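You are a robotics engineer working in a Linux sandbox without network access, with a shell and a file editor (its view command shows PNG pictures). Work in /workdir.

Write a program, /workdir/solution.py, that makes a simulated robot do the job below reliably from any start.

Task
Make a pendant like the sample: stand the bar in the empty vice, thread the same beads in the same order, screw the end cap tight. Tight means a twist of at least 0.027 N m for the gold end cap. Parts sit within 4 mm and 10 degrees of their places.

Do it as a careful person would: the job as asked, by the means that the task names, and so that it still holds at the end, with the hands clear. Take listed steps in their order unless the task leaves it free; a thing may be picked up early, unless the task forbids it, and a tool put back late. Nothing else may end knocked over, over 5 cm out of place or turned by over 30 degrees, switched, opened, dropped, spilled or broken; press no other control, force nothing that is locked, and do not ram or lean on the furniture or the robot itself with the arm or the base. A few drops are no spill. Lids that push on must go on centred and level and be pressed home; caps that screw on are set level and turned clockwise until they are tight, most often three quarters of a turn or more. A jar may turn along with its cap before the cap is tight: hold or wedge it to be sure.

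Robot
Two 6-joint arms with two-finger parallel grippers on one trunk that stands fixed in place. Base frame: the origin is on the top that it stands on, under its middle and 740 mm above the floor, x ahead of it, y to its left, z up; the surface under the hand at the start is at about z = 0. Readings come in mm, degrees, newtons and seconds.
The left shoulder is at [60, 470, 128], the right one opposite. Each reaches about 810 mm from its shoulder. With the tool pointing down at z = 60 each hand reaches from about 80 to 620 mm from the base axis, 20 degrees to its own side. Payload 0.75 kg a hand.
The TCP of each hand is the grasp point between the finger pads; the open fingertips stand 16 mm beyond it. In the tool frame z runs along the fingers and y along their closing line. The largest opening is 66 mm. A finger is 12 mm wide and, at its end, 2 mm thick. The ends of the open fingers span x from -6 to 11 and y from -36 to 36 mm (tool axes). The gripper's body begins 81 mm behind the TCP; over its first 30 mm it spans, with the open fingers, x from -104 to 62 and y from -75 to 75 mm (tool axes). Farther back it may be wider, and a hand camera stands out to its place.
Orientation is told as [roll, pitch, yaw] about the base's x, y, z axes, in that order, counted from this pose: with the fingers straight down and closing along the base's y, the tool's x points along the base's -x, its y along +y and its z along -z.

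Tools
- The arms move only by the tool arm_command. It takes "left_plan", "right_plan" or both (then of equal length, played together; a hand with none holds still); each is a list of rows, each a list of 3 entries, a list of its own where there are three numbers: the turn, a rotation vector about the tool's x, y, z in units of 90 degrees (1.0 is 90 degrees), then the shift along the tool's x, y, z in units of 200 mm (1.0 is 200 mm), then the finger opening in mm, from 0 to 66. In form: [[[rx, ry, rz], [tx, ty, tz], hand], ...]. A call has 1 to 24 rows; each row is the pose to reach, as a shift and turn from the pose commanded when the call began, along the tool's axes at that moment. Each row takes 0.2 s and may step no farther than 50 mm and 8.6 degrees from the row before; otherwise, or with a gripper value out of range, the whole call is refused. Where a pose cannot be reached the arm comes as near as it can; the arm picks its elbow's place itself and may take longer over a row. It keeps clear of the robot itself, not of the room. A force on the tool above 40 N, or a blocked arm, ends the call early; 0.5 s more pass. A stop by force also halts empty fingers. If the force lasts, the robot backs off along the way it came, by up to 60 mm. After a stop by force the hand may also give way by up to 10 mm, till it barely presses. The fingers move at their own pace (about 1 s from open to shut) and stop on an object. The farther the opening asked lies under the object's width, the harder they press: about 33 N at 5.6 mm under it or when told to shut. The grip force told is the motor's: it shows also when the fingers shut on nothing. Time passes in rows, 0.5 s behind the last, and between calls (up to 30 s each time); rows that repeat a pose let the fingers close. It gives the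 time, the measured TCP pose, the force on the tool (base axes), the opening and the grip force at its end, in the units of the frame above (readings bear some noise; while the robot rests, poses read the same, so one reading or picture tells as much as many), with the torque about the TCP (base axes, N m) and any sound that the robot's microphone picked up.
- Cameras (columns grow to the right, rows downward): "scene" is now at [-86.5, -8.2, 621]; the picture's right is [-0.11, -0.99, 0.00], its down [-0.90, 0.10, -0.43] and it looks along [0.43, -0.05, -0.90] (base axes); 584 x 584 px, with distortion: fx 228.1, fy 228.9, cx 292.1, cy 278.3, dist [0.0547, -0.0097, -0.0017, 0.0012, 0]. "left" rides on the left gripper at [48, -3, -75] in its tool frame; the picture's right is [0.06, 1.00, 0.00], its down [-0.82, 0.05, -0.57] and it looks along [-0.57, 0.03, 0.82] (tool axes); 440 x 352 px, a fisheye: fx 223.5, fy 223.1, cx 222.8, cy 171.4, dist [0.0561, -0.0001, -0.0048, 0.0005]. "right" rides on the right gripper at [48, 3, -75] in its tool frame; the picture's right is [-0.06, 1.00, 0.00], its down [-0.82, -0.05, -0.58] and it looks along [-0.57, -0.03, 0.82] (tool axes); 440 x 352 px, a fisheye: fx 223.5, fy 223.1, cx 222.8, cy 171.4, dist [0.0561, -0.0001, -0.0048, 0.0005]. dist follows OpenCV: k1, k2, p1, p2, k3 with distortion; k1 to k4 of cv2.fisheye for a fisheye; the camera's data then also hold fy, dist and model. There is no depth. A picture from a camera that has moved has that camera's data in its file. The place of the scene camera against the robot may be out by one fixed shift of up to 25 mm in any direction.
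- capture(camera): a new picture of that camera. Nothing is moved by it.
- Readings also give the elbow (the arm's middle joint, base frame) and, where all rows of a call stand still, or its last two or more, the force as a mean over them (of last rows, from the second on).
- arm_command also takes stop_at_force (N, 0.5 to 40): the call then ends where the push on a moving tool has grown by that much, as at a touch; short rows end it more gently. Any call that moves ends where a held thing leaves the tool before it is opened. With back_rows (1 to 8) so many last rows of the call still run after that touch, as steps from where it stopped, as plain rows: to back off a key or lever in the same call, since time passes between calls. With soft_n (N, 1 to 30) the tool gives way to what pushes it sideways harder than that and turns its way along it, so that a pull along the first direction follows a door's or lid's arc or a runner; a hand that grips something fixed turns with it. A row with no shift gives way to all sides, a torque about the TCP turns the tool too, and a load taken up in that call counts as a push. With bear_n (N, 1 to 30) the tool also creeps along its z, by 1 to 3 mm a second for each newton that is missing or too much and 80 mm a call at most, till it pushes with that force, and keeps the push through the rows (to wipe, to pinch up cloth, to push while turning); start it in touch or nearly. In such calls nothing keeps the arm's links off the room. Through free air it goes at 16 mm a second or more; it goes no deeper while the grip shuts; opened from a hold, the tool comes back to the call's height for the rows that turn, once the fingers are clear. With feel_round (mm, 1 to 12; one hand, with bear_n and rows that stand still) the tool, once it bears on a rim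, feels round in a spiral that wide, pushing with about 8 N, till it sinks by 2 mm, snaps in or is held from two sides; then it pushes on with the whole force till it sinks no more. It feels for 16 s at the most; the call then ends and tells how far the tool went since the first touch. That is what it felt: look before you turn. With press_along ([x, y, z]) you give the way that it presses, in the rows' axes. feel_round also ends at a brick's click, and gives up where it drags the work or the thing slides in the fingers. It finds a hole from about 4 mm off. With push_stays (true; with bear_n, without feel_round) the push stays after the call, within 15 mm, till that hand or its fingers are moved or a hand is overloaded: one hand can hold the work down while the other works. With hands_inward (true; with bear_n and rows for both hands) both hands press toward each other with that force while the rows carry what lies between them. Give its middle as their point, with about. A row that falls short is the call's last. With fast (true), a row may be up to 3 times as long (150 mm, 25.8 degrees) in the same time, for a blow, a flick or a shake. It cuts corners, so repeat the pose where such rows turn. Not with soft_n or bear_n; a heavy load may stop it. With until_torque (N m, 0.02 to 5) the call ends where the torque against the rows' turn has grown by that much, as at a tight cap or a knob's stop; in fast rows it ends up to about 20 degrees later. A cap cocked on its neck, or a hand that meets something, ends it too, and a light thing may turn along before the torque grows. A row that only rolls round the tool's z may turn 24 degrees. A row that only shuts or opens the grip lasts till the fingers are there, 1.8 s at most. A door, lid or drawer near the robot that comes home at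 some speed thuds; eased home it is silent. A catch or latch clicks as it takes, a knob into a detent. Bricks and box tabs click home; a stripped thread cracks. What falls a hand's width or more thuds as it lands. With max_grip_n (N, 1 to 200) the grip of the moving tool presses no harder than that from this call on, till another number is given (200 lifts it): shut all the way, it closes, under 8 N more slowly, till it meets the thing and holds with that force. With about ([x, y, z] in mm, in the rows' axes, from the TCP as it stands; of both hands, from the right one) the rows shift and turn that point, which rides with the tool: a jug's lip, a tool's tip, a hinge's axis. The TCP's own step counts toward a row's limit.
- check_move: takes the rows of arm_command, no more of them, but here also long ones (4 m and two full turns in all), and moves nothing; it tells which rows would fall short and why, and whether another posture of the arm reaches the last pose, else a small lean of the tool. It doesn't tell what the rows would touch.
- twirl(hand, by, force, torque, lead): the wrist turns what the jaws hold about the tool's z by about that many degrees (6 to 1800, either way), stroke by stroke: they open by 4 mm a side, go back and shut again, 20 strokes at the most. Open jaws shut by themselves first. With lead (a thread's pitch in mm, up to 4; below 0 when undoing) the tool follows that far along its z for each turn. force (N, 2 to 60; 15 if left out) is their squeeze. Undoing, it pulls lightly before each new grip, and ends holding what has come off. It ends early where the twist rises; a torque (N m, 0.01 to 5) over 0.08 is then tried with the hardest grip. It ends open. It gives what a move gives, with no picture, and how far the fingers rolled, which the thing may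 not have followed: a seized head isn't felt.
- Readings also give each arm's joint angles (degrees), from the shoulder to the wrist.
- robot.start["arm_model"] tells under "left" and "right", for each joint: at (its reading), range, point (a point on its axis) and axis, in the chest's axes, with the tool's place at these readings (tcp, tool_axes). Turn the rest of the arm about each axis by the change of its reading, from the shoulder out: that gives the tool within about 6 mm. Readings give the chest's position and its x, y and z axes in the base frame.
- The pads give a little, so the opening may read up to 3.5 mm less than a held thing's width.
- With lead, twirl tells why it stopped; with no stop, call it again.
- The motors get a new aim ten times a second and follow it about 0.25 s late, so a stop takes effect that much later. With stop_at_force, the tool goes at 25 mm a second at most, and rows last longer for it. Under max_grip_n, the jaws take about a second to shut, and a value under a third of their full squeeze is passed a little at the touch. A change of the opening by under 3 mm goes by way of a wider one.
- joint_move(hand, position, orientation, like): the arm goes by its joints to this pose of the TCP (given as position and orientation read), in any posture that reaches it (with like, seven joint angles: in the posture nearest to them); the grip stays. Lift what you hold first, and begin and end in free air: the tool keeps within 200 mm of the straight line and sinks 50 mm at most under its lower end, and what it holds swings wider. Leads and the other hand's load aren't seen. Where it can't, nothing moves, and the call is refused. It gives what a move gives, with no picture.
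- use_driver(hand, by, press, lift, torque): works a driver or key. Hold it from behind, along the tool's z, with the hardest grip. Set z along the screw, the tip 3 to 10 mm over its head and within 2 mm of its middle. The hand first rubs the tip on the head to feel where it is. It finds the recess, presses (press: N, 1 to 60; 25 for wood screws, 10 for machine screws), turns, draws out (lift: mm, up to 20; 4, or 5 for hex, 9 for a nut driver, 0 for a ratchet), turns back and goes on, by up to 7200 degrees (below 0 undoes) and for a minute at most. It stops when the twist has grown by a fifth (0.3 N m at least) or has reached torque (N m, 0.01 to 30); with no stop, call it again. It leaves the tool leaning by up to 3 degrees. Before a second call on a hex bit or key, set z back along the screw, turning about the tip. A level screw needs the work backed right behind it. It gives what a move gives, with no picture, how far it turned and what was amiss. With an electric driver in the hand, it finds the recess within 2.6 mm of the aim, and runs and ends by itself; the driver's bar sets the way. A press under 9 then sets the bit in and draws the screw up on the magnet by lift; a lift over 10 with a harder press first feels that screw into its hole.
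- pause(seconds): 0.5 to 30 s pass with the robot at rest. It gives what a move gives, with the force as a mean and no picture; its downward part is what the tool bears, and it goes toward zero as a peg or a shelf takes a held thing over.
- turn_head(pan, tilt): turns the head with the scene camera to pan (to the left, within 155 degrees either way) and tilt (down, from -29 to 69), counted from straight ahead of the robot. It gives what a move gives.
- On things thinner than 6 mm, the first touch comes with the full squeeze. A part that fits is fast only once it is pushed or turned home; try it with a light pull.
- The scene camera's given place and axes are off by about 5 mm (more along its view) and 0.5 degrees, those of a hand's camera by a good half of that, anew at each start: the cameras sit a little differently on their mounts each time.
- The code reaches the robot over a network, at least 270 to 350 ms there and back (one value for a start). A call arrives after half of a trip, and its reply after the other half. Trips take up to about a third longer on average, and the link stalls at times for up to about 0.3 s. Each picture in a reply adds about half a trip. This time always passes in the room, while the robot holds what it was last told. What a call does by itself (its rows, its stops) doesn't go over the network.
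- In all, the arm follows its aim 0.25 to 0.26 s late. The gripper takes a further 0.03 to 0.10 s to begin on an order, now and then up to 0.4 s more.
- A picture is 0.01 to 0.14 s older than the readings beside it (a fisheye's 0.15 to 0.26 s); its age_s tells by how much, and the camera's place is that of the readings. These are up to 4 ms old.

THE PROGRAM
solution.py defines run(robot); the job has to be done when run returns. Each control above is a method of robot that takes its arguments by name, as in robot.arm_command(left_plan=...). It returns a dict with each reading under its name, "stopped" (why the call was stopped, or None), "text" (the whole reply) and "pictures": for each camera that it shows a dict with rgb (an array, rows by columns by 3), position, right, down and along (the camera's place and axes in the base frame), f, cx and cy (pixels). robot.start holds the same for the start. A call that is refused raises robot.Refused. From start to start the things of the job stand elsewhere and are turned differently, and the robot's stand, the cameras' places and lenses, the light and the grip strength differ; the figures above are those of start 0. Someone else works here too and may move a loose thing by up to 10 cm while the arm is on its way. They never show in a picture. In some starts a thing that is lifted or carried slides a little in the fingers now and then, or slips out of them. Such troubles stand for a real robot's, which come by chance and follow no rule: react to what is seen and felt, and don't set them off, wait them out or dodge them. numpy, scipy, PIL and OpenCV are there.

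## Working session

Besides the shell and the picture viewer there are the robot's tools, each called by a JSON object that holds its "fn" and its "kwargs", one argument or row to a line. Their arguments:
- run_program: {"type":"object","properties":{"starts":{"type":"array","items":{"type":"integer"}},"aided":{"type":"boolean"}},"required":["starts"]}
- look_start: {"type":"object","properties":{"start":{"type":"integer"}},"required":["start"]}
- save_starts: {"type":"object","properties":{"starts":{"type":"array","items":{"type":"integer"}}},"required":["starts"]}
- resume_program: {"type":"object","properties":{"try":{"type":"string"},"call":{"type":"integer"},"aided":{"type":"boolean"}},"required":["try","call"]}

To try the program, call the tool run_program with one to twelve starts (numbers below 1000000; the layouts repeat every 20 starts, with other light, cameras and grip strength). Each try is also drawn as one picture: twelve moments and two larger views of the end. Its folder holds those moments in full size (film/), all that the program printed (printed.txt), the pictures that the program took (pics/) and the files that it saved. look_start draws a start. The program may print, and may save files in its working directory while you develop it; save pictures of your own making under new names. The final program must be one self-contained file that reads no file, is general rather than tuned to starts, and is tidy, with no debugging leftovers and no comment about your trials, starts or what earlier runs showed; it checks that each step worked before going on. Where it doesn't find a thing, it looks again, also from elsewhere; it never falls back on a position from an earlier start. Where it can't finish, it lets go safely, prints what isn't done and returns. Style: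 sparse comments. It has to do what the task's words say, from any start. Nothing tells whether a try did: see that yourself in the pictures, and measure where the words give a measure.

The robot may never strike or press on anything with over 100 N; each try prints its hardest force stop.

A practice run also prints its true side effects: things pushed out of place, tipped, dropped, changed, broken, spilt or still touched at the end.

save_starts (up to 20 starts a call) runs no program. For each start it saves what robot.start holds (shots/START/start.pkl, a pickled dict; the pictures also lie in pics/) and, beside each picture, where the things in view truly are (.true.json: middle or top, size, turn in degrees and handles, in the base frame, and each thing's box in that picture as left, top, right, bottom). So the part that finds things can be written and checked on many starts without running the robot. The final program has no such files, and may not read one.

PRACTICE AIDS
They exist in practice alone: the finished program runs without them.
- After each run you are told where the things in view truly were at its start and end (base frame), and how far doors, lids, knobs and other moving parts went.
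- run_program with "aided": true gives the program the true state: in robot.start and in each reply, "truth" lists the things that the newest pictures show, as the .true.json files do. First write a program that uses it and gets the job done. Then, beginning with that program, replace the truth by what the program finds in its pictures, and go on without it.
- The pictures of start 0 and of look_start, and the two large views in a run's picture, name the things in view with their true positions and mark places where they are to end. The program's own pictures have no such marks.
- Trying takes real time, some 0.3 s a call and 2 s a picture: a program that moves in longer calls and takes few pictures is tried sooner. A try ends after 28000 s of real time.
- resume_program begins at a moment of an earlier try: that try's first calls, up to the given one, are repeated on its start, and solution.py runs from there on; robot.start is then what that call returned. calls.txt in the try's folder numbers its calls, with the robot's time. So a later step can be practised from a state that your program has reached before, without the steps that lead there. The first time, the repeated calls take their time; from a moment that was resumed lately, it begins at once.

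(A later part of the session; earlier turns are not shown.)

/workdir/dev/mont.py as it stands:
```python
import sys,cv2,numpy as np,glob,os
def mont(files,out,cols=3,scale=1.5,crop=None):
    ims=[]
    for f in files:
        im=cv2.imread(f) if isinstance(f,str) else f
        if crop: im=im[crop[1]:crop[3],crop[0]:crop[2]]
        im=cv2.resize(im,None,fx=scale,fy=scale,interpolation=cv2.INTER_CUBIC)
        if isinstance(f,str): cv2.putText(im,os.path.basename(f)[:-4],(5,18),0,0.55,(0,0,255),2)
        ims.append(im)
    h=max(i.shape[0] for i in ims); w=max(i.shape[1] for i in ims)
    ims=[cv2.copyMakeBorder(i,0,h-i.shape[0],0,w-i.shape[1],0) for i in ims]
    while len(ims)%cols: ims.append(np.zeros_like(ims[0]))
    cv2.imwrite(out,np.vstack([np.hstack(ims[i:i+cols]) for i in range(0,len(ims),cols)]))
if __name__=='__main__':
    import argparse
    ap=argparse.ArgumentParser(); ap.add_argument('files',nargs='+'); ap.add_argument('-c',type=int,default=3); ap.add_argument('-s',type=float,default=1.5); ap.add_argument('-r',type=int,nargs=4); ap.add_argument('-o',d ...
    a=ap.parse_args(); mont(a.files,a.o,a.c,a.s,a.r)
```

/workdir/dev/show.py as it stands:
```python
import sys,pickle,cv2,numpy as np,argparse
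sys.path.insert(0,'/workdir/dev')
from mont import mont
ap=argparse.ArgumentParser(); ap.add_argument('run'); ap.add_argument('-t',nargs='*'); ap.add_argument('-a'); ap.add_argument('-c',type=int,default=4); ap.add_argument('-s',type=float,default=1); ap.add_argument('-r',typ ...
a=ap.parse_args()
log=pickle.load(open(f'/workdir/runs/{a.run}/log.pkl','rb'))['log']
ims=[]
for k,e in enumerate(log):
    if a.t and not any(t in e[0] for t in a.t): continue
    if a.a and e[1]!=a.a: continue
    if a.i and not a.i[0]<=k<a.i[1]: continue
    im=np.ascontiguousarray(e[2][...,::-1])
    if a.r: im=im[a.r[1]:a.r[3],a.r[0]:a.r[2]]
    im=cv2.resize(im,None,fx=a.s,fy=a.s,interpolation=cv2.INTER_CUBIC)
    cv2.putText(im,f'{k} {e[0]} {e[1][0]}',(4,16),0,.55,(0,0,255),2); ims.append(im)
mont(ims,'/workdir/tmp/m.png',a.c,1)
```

```bash
cd /workdir; cat src/c_see.py
```

```text
# ---------------------------------------------------------------- seeing

BOARD_SIZE = np.array([380.0, 160.0])
BOARD_Z = 12.0
BOARD_RIM = 2.8
AREA = np.array([[-60.0, -480.0], [600.0, 480.0]])
# Radius and height of each kind of small part.
DRUM, SPACER, CAP = (7.0, 11.0), (5.5, 8.0), (6.0, 13.0)
HOLE = 2.1
# Hue and least saturation of each colour; what is paler is silver.
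HUES = {"orange": (19, 0.33), "gold": (42, 0.32), "green": (117, 0.15), "teal": (182, 0.17), "blue": (232, 0.2),
        "purple": (265, 0.17), "pink": (335, 0.1)}
# Hue and saturation on a bead's side, where light from the table falls.
SIDE_HUES = {"orange": (21, 0.78), "gold": (40, 0.78), "green": (102, 0.4), "teal": (164, 0.42), "blue": (242, 0.35),
             "purple": (297, 0.33), "pink": (357, 0.27), "silver": (45, 0.05)}
FINGER_SOLIDS = [[(8.6, 0, 16), (8.6, 2, 16), (-1.1, 0, 16), (-1.1, 2, 16), (18.4, 27, -35), (18.4, 5, -35),
                  (-20, 27, -35), (-20, 5, -35)],
                 [(18.4, 27, -35), (18.4, 5, -35), (-20, 27, -35), (-20, 5, -35), (32, 28, -58), (32, 5, -58),
                  (-31, 28, -62), (-31, 6, -62)]]


def shape_of(kind):
    return {"silver": SPACER, "gold": CAP}.get(kind, DRUM)


def resting_height(kind, axis):
    """How high a part's middle is over what it rests on."""
    radius, height = shape_of(kind)
    return height / 2 * abs(axis[2]) + radius * norm(axis[:2])


def to_lab(rgb):
    return cv2.cvtColor(np.ascontiguousarray(rgb, np.float32) / 255, cv2.COLOR_RGB2LAB)


def free_pixels(view):
    """The part of a picture that neither the fingers nor the lens's rim cover."""
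    if not hasattr(view, "free"):
        h, w = view.rgb.shape[:2]
        view.free = np.ones((h, w), np.uint8)
        if view.fisheye:
            p, R = view.tool
            t = np.linspace(0, 1, 7)[:, None, None, None]
            for side in (-1, 1):
                for solid in FINGER_SOLIDS:
                    corners = (np.array(solid, float) + [0, view.width / 2, 0]) * [1, side, 1]
                    dense = (corners[:, None] * t + corners[None] * (1 - t)).reshape(-1, 3)
                    hull = cv2.convexHull(view.project(p + dense @ R.T).round().astype(np.int32))
                    cv2.fillConvexPoly(view.free, hull, 0)
            v, u = np.indices((h, w))
            view.free[(np.hypot(u - view.middle[0], v - view.middle[1]) > 245) | (v > h - 40)] = 0
        view.free = view.free.astype(np.float32)
    return view.free


class Plan:
    """A picture redrawn from straight above, on a level plane."""

    def __init__(self, view, z, low=AREA[0], high=AREA[1], cell=1.0):
        self.low, self.cell, self.z = np.array(low, float), cell, z
        x, y = np.meshgrid(np.arange(low[0], high[0], cell), np.arange(low[1], high[1], cell), indexing="ij")
        self.points = np.stack([x, y, np.full_like(x, z)], -1).astype(np.float32)
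        uv = view.project(self.points).astype(np.float32)
        self.rgb = cv2.remap(view.rgb, uv, None, cv2.INTER_LINEAR, borderMode=cv2.BORDER_REPLICATE)
        ray = unit(self.points - view.pos.astype(np.float32))
        self.slant = np.degrees(np.arccos(np.clip(-ray[..., 2], -1, 1)))
        self.valid = (cv2.remap(free_pixels(view), uv, None, cv2.INTER_LINEAR) > 0.99) & (ray @ view.R[:, 2] > 0.2)

    def place(self, row, col):
        return np.r_[self.low + self.cell * np.array([row, col]), self.z]


def peaks(score, least, spacing):
    top = ndimage.maximum_filter(score, spacing)
    rows, cols = np.nonzero((score == top) & (score > least))
    order = np.argsort(-score[rows, cols])
    return list(zip(rows[order], cols[order]))


def colour_name(rgb):
    hue, saturation, _ = cv2.cvtColor(np.float32(rgb / (np.max(rgb) + 1e-6))[None, None], cv2.COLOR_RGB2HSV)[0, 0]
    name = min(HUES, key=lambda n: abs(wrap(HUES[n][0] - hue)))
    return name if saturation > HUES[name][1] else "silver"


def side_colours(rgb):
    """For each of some colours, the number of the nearest entry in SIDE_HUES."""
    hue, saturation, _ = cv2.cvtColor(np.float32(rgb / 255)[None], cv2.COLOR_RGB2HSV)[0].T
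    known = np.array([s * np.exp(1j * np.radians(h)) for h, s in SIDE_HUES.values()])
    return np.abs((saturation * np.exp(1j * np.radians(hue)))[:, None] - known).argmin(1)


def small_things(view, around=None, span=150.0):
    """Bead-sized spots that differ from all that lies around them: (pixel, colour, contrast)."""
    middle = view.pos[:2] if around is None else np.asarray(around)[:2]
    span = 1.2 * view.pos[2] if around is None else span
    low, high = np.maximum(middle - span, AREA[0]), np.minimum(middle + span, AREA[1])
    if (high - low).min() < 40:
        return []
    plan = Plan(view, BOARD_Z, low, high)
    lab = to_lab(plan.rgb)
    light = lab[..., 0]
    detail = np.sqrt(cv2.GaussianBlur((light - cv2.GaussianBlur(light, (0, 0), 2.5)) ** 2, (0, 0), 2.5))
    feature = np.dstack([cv2.GaussianBlur(lab, (0, 0), 2.5) * np.float32([0.7, 1, 1]), 4 * detail])
    h, w = light.shape
    padded = cv2.copyMakeBorder(feature, 20, 20, 20, 20, cv2.BORDER_REPLICATE)
    score = np.full((h, w), np.inf, np.float32)
    for angle in np.radians(np.arange(0, 360, 15)):
        i, j = 20 + int(round(15 * np.cos(angle))), 20 + int(round(15 * np.sin(angle)))
        score = np.minimum(score, ((padded[i:i + h, j:j + w] - feature) ** 2).sum(2))
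    clear = cv2.erode(plan.valid.astype(np.uint8), np.ones((19, 19), np.uint8)) > 0
    score = cv2.GaussianBlur(np.sqrt(score), (0, 0), 2) * (clear & (plan.slant < 52))
    found = []
    for row, col in peaks(score, 6.0, 17):
        if not clear[max(row - 1, 0):row + 2, max(col - 1, 0):col + 2].all():
            continue
        patch = plan.rgb[max(row - 4, 0):row + 5, max(col - 4, 0):col + 5].reshape(-1, 3)
        found.append((view.project(plan.place(row, col)), np.median(patch, axis=0), float(score[row, col])))
    return found


def circle(axis):
    """Unit vectors all round an axis."""
    a, t = unit(np.cross(axis, [0.6, 0.7, 0.4])), np.radians(np.arange(0, 360, 10))[:, None]
    return a * np.cos(t) + np.cross(axis, a) * np.sin(t)


def silhouette(view, points, count):
    """Evenly spaced pixels and outward normals on the outline of a convex body."""
    hull = cv2.convexHull(np.float32(view.project(points)))[:, 0]
    hull = np.r_[hull, hull[:1]]
    way = np.r_[0, np.cumsum(norm(np.diff(hull, axis=0)))]
    uv = np.stack([np.interp(np.arange(count) / count * way[-1], way, side) for side in hull.T], -1)
    along = unit(np.roll(uv, -1, axis=0) - np.roll(uv, 1, axis=0))
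    return uv, np.c_[along[:, 1], -along[:, 0]]


def part_outline(view, middle, kind, axis=UP):
    radius, height = shape_of(kind)
    rings = {"silver": [(0, 0.88), (0.1, 0.95), (0.9, 0.95), (1, 0.88)],
             "gold": [(0, 0.97), (0.6, 1), (0.8, 0.87), (0.93, 0.55), (1, 0.1)]}.get(
        kind, [(0, 0.84), (0.2, 0.95), (0.5, 1), (0.8, 0.95), (1, 0.84)])
    return silhouette(view, np.concatenate([middle + axis * (h - 0.5) * height + circle(axis) * r * radius for h, r in rings]), 40)


def centre_part(view, guess, kind):
    """Pixel of a standing part's middle, from its silhouette, and how well the silhouette fits."""
    uv, normal = part_outline(view, guess, kind)
    middle = view.project(guess)
    image = cv2.GaussianBlur(to_lab(view.rgb), (0, 0), 0.6) * np.float32([0.6, 1, 1])
    reach = 2.0 + 2.0 * view.px_per_mm(guess)

    def outline(x):
        moved = middle + (uv - middle) * (1 + x[2] / 100) + x[:2]
        return moved, normal, view.inside(moved, 2) & (sample(free_pixels(view), moved + 2 * normal) > 0.5)

    x, share = fit_outline(image, outline, [0, 0, 0], (reach, 0.6 * reach, 2.0), np.array([8, 8, 1.5]), faint=1.5)
    return middle + x[:2], share * outline(x)[2].mean()


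def slopes(view, uv):
    """Products of the picture's gradients (xx, xy, yy) at some pixels; zero on the fingers."""
    if not hasattr(view, "slopes"):
        lab = cv2.GaussianBlur(to_lab(view.rgb), (0, 0), 0.5)
        gx, gy = cv2.Scharr(lab, -1, 1, 0) / 64, cv2.Scharr(lab, -1, 0, 1) / 64
        hidden = cv2.erode(free_pixels(view), np.ones((3, 3)), borderValue=0)[..., None]
        view.slopes = np.dstack([(gx * gx).sum(2), (gx * gy).sum(2), (gy * gy).sum(2)]) * hidden
    return np.moveaxis(sample(view.slopes, uv), -1, 0)


def edge_score(view, uv, normal):
    """How clearly the picture has an edge across each normal, whatever its sign."""
    xx, xy, yy = slopes(view, uv)
    across = np.maximum(xx * normal[..., 0] ** 2 + 2 * xy * normal[..., 0] * normal[..., 1] + yy * normal[..., 1] ** 2, 0)
    return np.log((1 + across) / (1 + 2 * np.maximum(xx + yy - across, 0) + 0.02 * across))


def rim_score(view, uv, outward):
    """How much busier the picture is on an outline than just outside it; this suits glittering metal."""
    on, outside = (np.sqrt(slopes(view, at)[::2].sum(0)) for at in (uv, uv + 2.2 * outward))
    return np.log((1 + on) / (1 + outside))


def grid(reach, step, heights=(0.0,)):
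    x, y = (np.arange(-round(r / s), round(r / s) + 1) * s for r, s in np.broadcast(reach * np.ones(2), step))
    return np.stack(np.meshgrid(x, y, heights, indexing="ij"), -1).reshape(-1, 3)


def climb(score, start, reach, step, heights=(0.0,)):
    """The point near `start` at which score(points) is highest, and that score."""
    for points in (grid(reach, step, heights), grid(step, step / 4)):
        scores = score(start + points)
        start = start + points[scores.argmax()]
    return start, float(scores.max())


def has_colour(views, part):
    """Whether most of a part's visible face has the colour of its kind. Silver also mirrors the table."""
    names = []
    for view in views:
        uv, _ = part_outline(view, part.middle, part.kind, part.axis)
        uv = uv.mean(0) + (uv - uv.mean(0)) * np.array([0.3, 0.5, 0.7])[:, None, None]
        seen = sample(free_pixels(view), uv) > 0.9
        names += map(colour_name, sample(view.rgb.astype(np.float32), uv)[seen] / view.arm.white)
    return names.count(part.kind) > (0.38 if part.kind == "silver" else 0.55) * len(names)


def part_score(view, kind, middles, axis=UP, loose=False):
    """How well the silhouette of a part fits at each of some places close together; of a loose bead, the hole too."""
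    middle = middles.mean(0)
    scale = (norm(middle - view.pos) / norm(middles - view.pos))[:, None, None]

    def placed(uv):
        return view.project(middles)[:, None] + (uv - view.project(middle)) * scale

    uv, normal = part_outline(view, middle, kind, axis)
    score = edge_score(view, placed(uv), normal).mean(1)
    facing = unit(view.pos - middle) @ axis
    if loose and kind != "gold" and abs(facing) > 0.3:
        uv, normal = silhouette(view, middle + np.sign(facing) * axis * shape_of(kind)[1] / 2 + HOLE * circle(axis), 16)
        score += 0.4 * np.maximum(edge_score(view, placed(uv), normal).mean(1), 0)
    return score


def find_part(views, kind, guess, reach, axis=UP, heights=(0.0,), loose=False):
    """The middle of a part near the guess, and how well it fits there."""
    return climb(lambda middles: np.mean([part_score(view, kind, middles, axis, loose) for view in views], 0),
                 guess, reach, 0.5, heights)


def find_cap(view, guess):
    """The cap on top of the beads, whose rims look like its own: all within its outline must be yellow."""
    yellow = np.clip(to_lab(view.rgb)[..., 2] / 30, -1, 1)
    inner = np.concatenate([4 * circle(UP)[::3] + UP * height for height in (-5, 0)])

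    def score(middles):
        return part_score(view, "gold", middles) + 2 * (sample(yellow, view.project(middles[:, None] + inner)).mean(1) - 1)

    return climb(score, guess, 7, 0.5)
```

```bash
cd /workdir; python dev/show.py 046_start201 -i 36 39 -r 120 60 330 300 -s 2.5 -c 3; cp tmp/m.png tmp/m1.png; python dev/show.py 046_start201 -i 50 53 -r 120 60 330 300 -s 2.5 -c 3; python - <<'E'
import cv2,numpy as np
a=cv2.imread('/workdir/tmp/m1.png');b=cv2.imread('/workdir/tmp/m.png')
cv2.imwrite('/workdir/tmp/m2.png',np.vstack([a,b]))
E
```

```text
(no output)
```

View /workdir/tmp/m2.png

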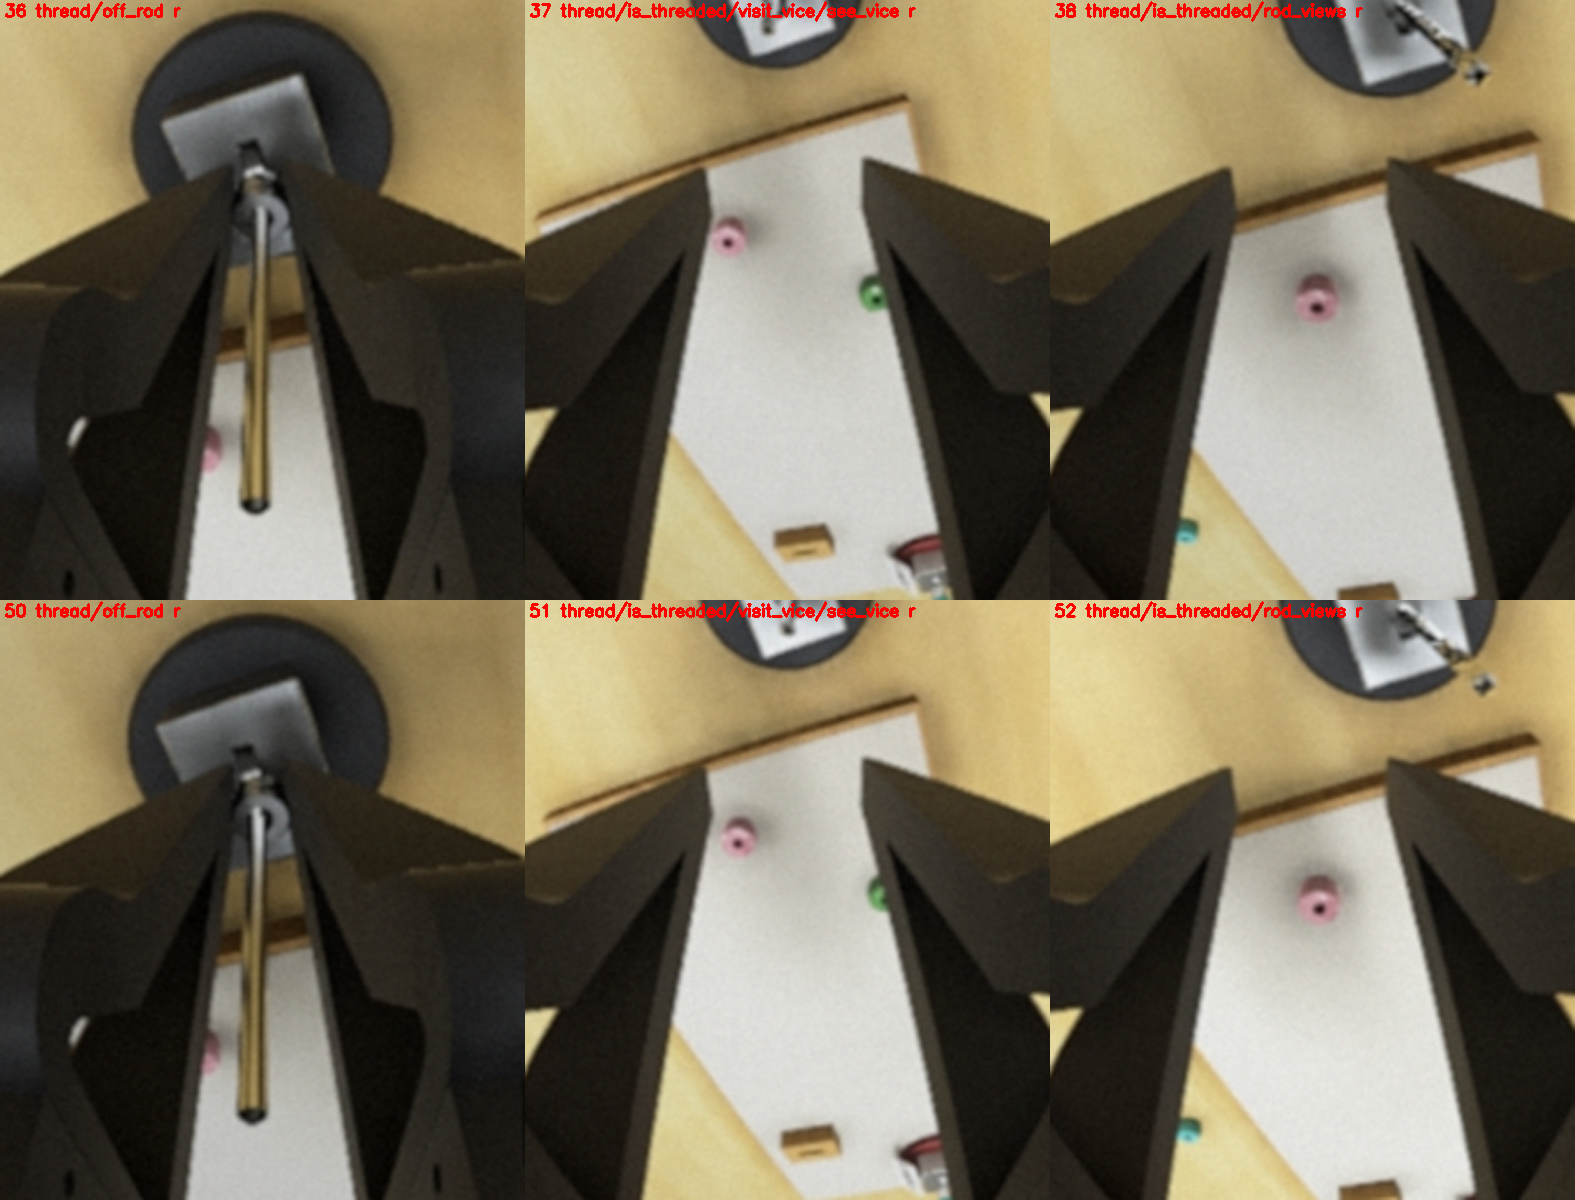

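```bash
cd /workdir; grep -H "off_rod" runs/*/out.txt | awk '{ if ($4+0>1.9) print }'; grep -l "beside the rod" runs/*/out.txt runs/*/printed.txt
```

```text
runs/038_start72/out.txt:  off_rod 37 3.2 [ 4.3 -1.5 12.4]
runs/038_start77/out.txt:  off_rod 37 6.5 [ 0.8  0.  11. ]
runs/038_start94/out.txt:  off_rod 35 2.7 [ 5.8 -1.3 12.8]
runs/046_start201/out.txt:  off_rod 37 4.8 [-3.5  0.2 13.5]
runs/046_start201/out.txt:  off_rod 51 4.2 [-3.1  0.4 12.5]
runs/038_start77/out.txt
runs/046_start201/out.txt
runs/038_start77/printed.txt
runs/043_start1015/printed.txt
runs/046_start201/printed.txt
```

```bash
cd /workdir; grep -B4 -A3 "off_rod 37" runs/038_start77/out.txt runs/038_start72/out.txt | cut -c1-220; grep -n "off_rod" -A8 tmp/main_hooks.py; cat dev/mk.sh; cat dev/ed.py
```

```text
runs/038_start77/out.txt-  down silver [180. -79.  16.] 0
runs/038_start77/out.txt-examine 32 l (-75, 0, 0, 28.0) silver True [180.6 -77.9  16. ] up 2.18 [179 -79  16] y117 t0
runs/038_start77/out.txt-  grip thread/fetch/pick 9.6 27.1
runs/038_start77/out.txt-  peck 36 [ 3.1 -0.5] IN  9.6 rod [-0.9  0.3 73. ] 0.9 load [ 2.1  0.2 11. ] | 76.0>76.2 70.5>73.7 67.0>69.6 64.5>63.4
runs/038_start77/out.txt:  off_rod 37 6.5 [ 0.8  0.  11. ]
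runs/038_start77/out.txt-Trying again: the silver bead is beside the rod
runs/038_start77/out.txt-  down silver [180. -59.  16.] -1
runs/038_start77/out.txt-  threaded False 0.08 [-1.  -0.9  0. ] [178 -58  16] y124 t0
--
runs/038_start72/out.txt-  rod 30 [ 0.2 -0.1 73. ] 0.89 [187 -15  66] y139 t0
runs/038_start72/out.txt-examine 32 r (60, 0, 0, 28.0) silver True [ 162.6 -269.7    4. ] up 1.81 [ 279 -303    4] y19 t0 [ 163 -269    4] y-124 t0
runs/038_start72/out.txt-  grip thread/fetch/pick 9.8 33.1
runs/038_start72/out.txt-  peck 36 [0.2 0.1] IN  6.8 rod [ 0.2 -0.1 73. ] 1.0 load [ 1.1  0.6 12.4] | 76.0>77.0 70.5>68.8 64.5>66.2
runs/038_start72/out.txt:  off_rod 37 3.2 [ 4.3 -1.5 12.4]
runs/038_start72/out.txt-  threaded True 1.27 [-0.1 -0.1  0. ] [187 -15  46] y-110 t0
runs/038_start72/out.txt-examine 43 r (75, 0, 0, 28.0) teal True [ 110.7 -238.4    5.5] up 3.3 [ 110 -238    6] y-76 t0
runs/038_start72/out.txt-  grip thread/fetch/pick 12.3 32.5
37:@after(Job, "off_rod")
38:def _(j, r, load): print("  off_rod", len(LOG), round(r, 1), load.point.round(1))
39-@after(Job, "pick")
40-def _(j, r, g):
41-    if not r: print("  pick failed", STATE["calls"], (g.arm.pose[0] - g.pose()[0]).round(1))
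42-@after(Job, "see_load")
43-def _(j, r, load, views): STATE["load"] = load, 0; note("load", kind=load.kind, point=load.point.copy(), axes=load.axes)
44-@after(Arm, "grip")
45-def _(arm, r, opening, **k):
46-    if not opening: print("  grip", where(), arm.width, arm.reply[arm.side + "_grasp_force"])
#!/bin/bash
cd /workdir; cat src/*.py dev/exp.py tmp/main.py > solution.py
def rep(path, old, new):
    s=open(path).read(); assert s.count(old)==1,(path,old,s.count(old)); open(path,'w').write(s.replace(old,new))
def between(path,a,b,new):
    s=open(path).read(); i=s.index(a); j=s.index(b,i) if b else len(s); open(path,'w').write(s[:i]+new+s[j:])
A,B,C,D,E,F,G=['/workdir/src/'+n+'.py' for n in 'a_core b_arm c_see d_survey e_vice f_plan g_job'.split()]
M='/workdir/tmp/main.py'
```

```bash
cd /workdir; grep -H "Trying again\|Stopped" runs/0[3-4]*/printed.txt | sed 's/printed.txt://' | awk -F/ '{print $2": "$3}' | cut -c1-170 | tail -80; ls runs | wc -l
```

```text
032_start42: Trying again: the silver bead is not on the rod
032_start42: Trying again: the purple part does not go onto the rod
032_start42: Trying again: the purple part does not go onto the rod
032_start42: Trying again: the purple bead is not on the rod
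032_start42: Trying again: the silver bead is not on the rod
032_start42: Trying again: the silver bead is not on the rod
032_start54: Trying again: stopped in row 5 (right hand): the force on the tool passed its limit at 46 N (the readings are from after the stop); the commanded pose is now
032_start54: Trying again: stopped in row 5 (right hand): the force on the tool passed its limit at 47 N (the readings are from after the stop); the commanded pose is now
032_start54: Trying again: stopped in row 5 (right hand): the force on the tool passed its limit at 48 N (the readings are from after the stop); the commanded pose is now
035_start74: Trying again: stopped in row 24 (right hand): the held thing left the tool; the commanded pose is now the measured one
035_start76: Trying again: stopped in row 8 (right hand): the force on the tool passed its limit at 44 N (the readings are from after the stop); the commanded pose is now
035_start76: Trying again: the teal bead is not on the rod
035_start76: Trying again: the orange bead is not on the rod
035_start76: Trying again: the blue bead is not on the rod
035_start76: Trying again: the blue bead is not on the rod
035_start76: Trying again: the blue bead is not on the rod
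035_start76: Trying again: the blue bead is not on the rod
035_start76: Trying again: stopped in row 1 (right hand): the force on the tool passed its limit at 41 N (the readings are from after the stop); the commanded pose is now
035_start76: Trying again: the blue bead is not on the rod
038_start77: Trying again: the silver bead is beside the rod
038_start77: Trying again: the purple part sits askew in the fingers
038_start77: Trying again: the silver part sits askew in the fingers
038_start78: Trying again: the blue part sits askew in the fingers
038_start96: Trying again: stopped in row 2 (right hand): the held thing left the tool; the commanded pose is now the measured one
039_start116: Trying again: stopped in row 3 (right hand): the force on the tool passed its limit at 44 N (the readings are from after the stop); the commanded pose is no
039_start82: Trying again: the blue part sits askew in the fingers
040_start136: Trying again: the cap is not on the rod
040_start156: Trying again: the silver part sits askew in the fingers
040_start156: Trying again: the silver part sits askew in the fingers
041_start1000: Trying again: the silver part sits askew in the fingers
042_start1010: Stopped: no orange part is to be found. Not done: thread the beads (orange blue silver); screw the cap tight.
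043_start1015: Trying again: the silver bead is beside the rod
043_start1017: Stopped: no gold part is to be found. Not done: screw the cap tight.
043_start1018: Trying again: the cap is not on the rod
043_start1018: Trying again: stopped in row 4 (left hand): the held thing left the tool; the commanded pose is now the measured one
043_start1018: Stopped: there is no way to take the gold part. Not done: screw the cap tight.
046_start201: Trying again: the silver bead is beside the rod
046_start201: Trying again: the silver bead is beside the rod
173
```

```bash
cd /workdir; grep -h "Trying again\|Stopped" runs/*/printed.txt | cut -c1-100 | sort | uniq -c | sort -rn | head -50; grep -l "bar part is not in\|bar is not in" runs/*/printed.txt
```

```text
      5 Trying again: the blue bead is not on the rod
      4 Trying again: the silver part sits askew in the fingers
      4 Trying again: the silver bead is beside the rod
      3 Trying again: the silver bead is not on the rod
      2 Trying again: the purple part does not go onto the rod
      2 Trying again: the cap is not on the rod
      2 Trying again: the blue part sits askew in the fingers
      1 Trying again: the teal bead is not on the rod
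      1 Trying again: the purple part sits askew in the fingers
      1 Trying again: the purple bead is not on the rod
      1 Trying again: the orange bead is not on the rod
      1 Trying again: stopped in row 8 (right hand): the force on the tool passed its limit at 44 N (the rea
      1 Trying again: stopped in row 5 (right hand): the force on the tool passed its limit at 48 N (the rea
      1 Trying again: stopped in row 5 (right hand): the force on the tool passed its limit at 47 N (the rea
      1 Trying again: stopped in row 5 (right hand): the force on the tool passed its limit at 46 N (the rea
      1 Trying again: stopped in row 4 (left hand): the held thing left the tool; the commanded pose is now 
      1 Trying again: stopped in row 3 (right hand): the force on the tool passed its limit at 44 N (the rea
      1 Trying again: stopped in row 24 (right hand): the held thing left the tool; the commanded pose is no
      1 Trying again: stopped in row 2 (right hand): the held thing left the tool; the commanded pose is now
      1 Trying again: stopped in row 1 (right hand): the force on the tool passed its limit at 41 N (the rea
      1 Stopped: there is no way to take the gold part. Not done: screw the cap tight.
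      1 Stopped: no orange part is to be found. Not done: thread the beads (orange blue silver); screw the c
      1 Stopped: no gold part is to be found. Not done: screw the cap tight.
runs/019_start12/printed.txt
```

```bash
cd /workdir; cat runs/019_start12/printed.txt | tail -30 | cut -c1-200; echo ----; grep -B8 -A6 "held thing left" runs/035_start74/out.txt runs/038_start96/out.txt | cut -c1-220
```

```text
parts [('purple', 224), ('blue', 199), ('pink', 185), ('green', 174), ('orange', 168), ('teal', 124), ('silver', 113), ('gold', 103), ('silver', 97), ('silver', 44)] vice [187.43 -16.3   35.47 137.11 
The sample, from the vice up: silver, teal, purple, orange, blue, silver
bar plan left 0 lean 0
  !! 59 arm_command stopped in row 2 (left hand): the held thing left the tool; the commanded pose is now the measured one [] take_bar
Traceback (most recent call last):
  File "solution.py", line 1633, in run
    try: job.run()
         ~~~~~~~^^
  File "solution.py", line 1574, in run
    self.set_bar(self.take_bar())
                 ~~~~~~~~~~~~~^^
  File "solution.py", line 1337, in take_bar
    raise Trouble("the bar is not in its holder")
<run_path>.Trouble: the bar is not in its holder

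----
runs/035_start74/out.txt-sought gold [('green', 122, [132.0, -206.0, 18.0]), ('pink', 99, [180.0, -250.0, 18.0]), ('gold', 68, [264.0, -231.0, 6.0])]
runs/035_start74/out.txt-examine 114 r (135, 24, -2.5) gold True [ 266.6 -235.     6. ] -30 2.23 [ 267 -234    6] y-119 t88
runs/035_start74/out.txt-examine 116 r (150, 37, -2.5) gold True [ 267.8 -235.5    6. ] -30 1.9 [ 267 -234    6] y-119 t88
runs/035_start74/out.txt-  grip close/fetch/pick 0.0 26.3
runs/035_start74/out.txt-sought gold [('green', 122, [132.0, -206.0, 18.0]), ('pink', 99, [180.0, -250.0, 18.0]), ('gold', 63, [264.0, -231.0, 6.0])]
runs/035_start74/out.txt-examine 122 r (135, 24, -2.5) gold True [ 266.8 -233.4    6. ] -30 2.39 [ 267 -232    6] y-118 t88
runs/035_start74/out.txt-examine 124 r (150, 37, -2.5) gold True [ 267.6 -234.     6. ] -30 2.12 [ 267 -232    6] y-118 t88
runs/035_start74/out.txt-  grip close/fetch/pick 10.2 32.7
runs/035_start74/out.txt:  !! 561 arm_command stopped in row 24 (right hand): the held thing left the tool; the commanded pose is now the measured one ['heard: thud'] close/fetch/set_down
runs/035_start74/out.txt:Trying again: stopped in row 24 (right hand): the held thing left the tool; the commanded pose is now the measured one
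runs/035_start74/out.txt-  threaded False 0.59 [-1.1 -0.2 -1. ] [ 267 -127    6] y-171 t88
runs/035_start74/out.txt-sought gold [('green', 122, [132.0, -206.0, 18.0]), ('pink', 99, [180.0, -250.0, 18.0]), ('gold', 53, [268.0, -126.0, 6.0])]
runs/035_start74/out.txt-examine 134 r (-180, -12, -2.5) gold True [ 268.  -127.1    6. ] -90 1.6 [ 267 -127    6] y-171 t88
runs/035_start74/out.txt-examine 136 r (180, -15, -2.5) gold True [ 269.  -126.9    6. ] -80 1.47 [ 267 -127    6] y-171 t88
runs/035_start74/out.txt-  grip close/fetch/pick 12.0 32.1
runs/035_start74/out.txt-  down gold [ 437. -115.    6.] -15
--
runs/038_start96/out.txt-   turn False 866:81.2/-0.10 1156:81.3/0.08 [ 174 -356   98] y-126 t1 [ 174 -357   12] y-98 t0
runs/038_start96/out.txt-  grip close/screw/grip_cap 10.8 23.2
runs/038_start96/out.txt-  stroke 610 -149 1.5 [-0.9 -0.1  0. ] [ 173 -356   98] y-125 t1 [ 174 -357   12] y-98 t0
runs/038_start96/out.txt-   turn False 1156:80.5/-0.06 1339:81.3/0.11 1347:81.5/0.09 1356:81.8/0.08 1364:81.8/0.06 1371:80.4/0.13 1380:82.1/0.10 1387:81.1/0.13 1396:80.8/0.10 1404:81.7/0.06 1411:82.0/0.12 1420:82.4/0.09 
runs/038_start96/out.txt-  grip close/screw/grip_cap 10.8 19.4
runs/038_start96/out.txt-  stroke 650 -149 1.7 [-0.6 -0.8  0. ] [ 174 -357   97] y-50 t0 [ 174 -357   12] y-99 t0
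runs/038_start96/out.txt-   turn True 1443:80.8/-0.08 1450:81.0/0.20 1458:78.6/0.14 1467:74.1/0.13 [ 175 -357   98] y-62 t0 [ 174 -357   12] y-105 t0
runs/038_start96/out.txt-  tighten 708 0.05 False turned 1467 [0.11 0.11 0.06 0.18 0.15 0.07 0.09 0.19 0.13 0.13 0.12 0.13 0.18 0.19 0.16 0.17 0.05 0.04 0.13 0.15] 0.08 74.4 [ 175 -357   97] y-63 t1 [ 174 -357   12] y-10
runs/038_start96/out.txt:  !! 721 arm_command stopped in row 2 (right hand): the held thing left the tool; the commanded pose is now the measured one [] close/screw/grip_cap
runs/038_start96/out.txt:Trying again: stopped in row 2 (right hand): the held thing left the tool; the commanded pose is now the measured one
runs/038_start96/out.txt-  threaded True 1.46 [-3.8  0.5  2. ] [ 171 -356   97] y-59 t3
runs/038_start96/out.txt-  grip close/screw/grip_cap 10.8 22.5
runs/038_start96/out.txt-  stroke 751 -149 1.6 [-3.9  0.   0. ] [ 171 -356   97] y-59 t3 [ 174 -357   12] y-106 t0
runs/038_start96/out.txt-   turn True 1467:74.4/0.15 1467:74.1/-0.09 1467:73.9/-0.08 1475:70.4/0.10 1482:63.4/0.19 [ 176 -356   98] y-74 t1 [ 175 -356   12] y-117 t0
runs/038_start96/out.txt-  tighten 807 0.04 True turned 1482 [ 0.14  0.12  0.15  0.13  0.14  0.12  0.15  0.16  0.14  0.1   0.09  0.18  0.14  0.08  0.13 -0.04  0.13  0.12  0.14  0.13] 0.079 54.6 [ 176 -357   97] y-82 t0 [
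runs/038_start96/out.txt-  threaded True 1.52 [ 0.1 -0.5  2. ] [ 176 -356   97] y-80 t0
```

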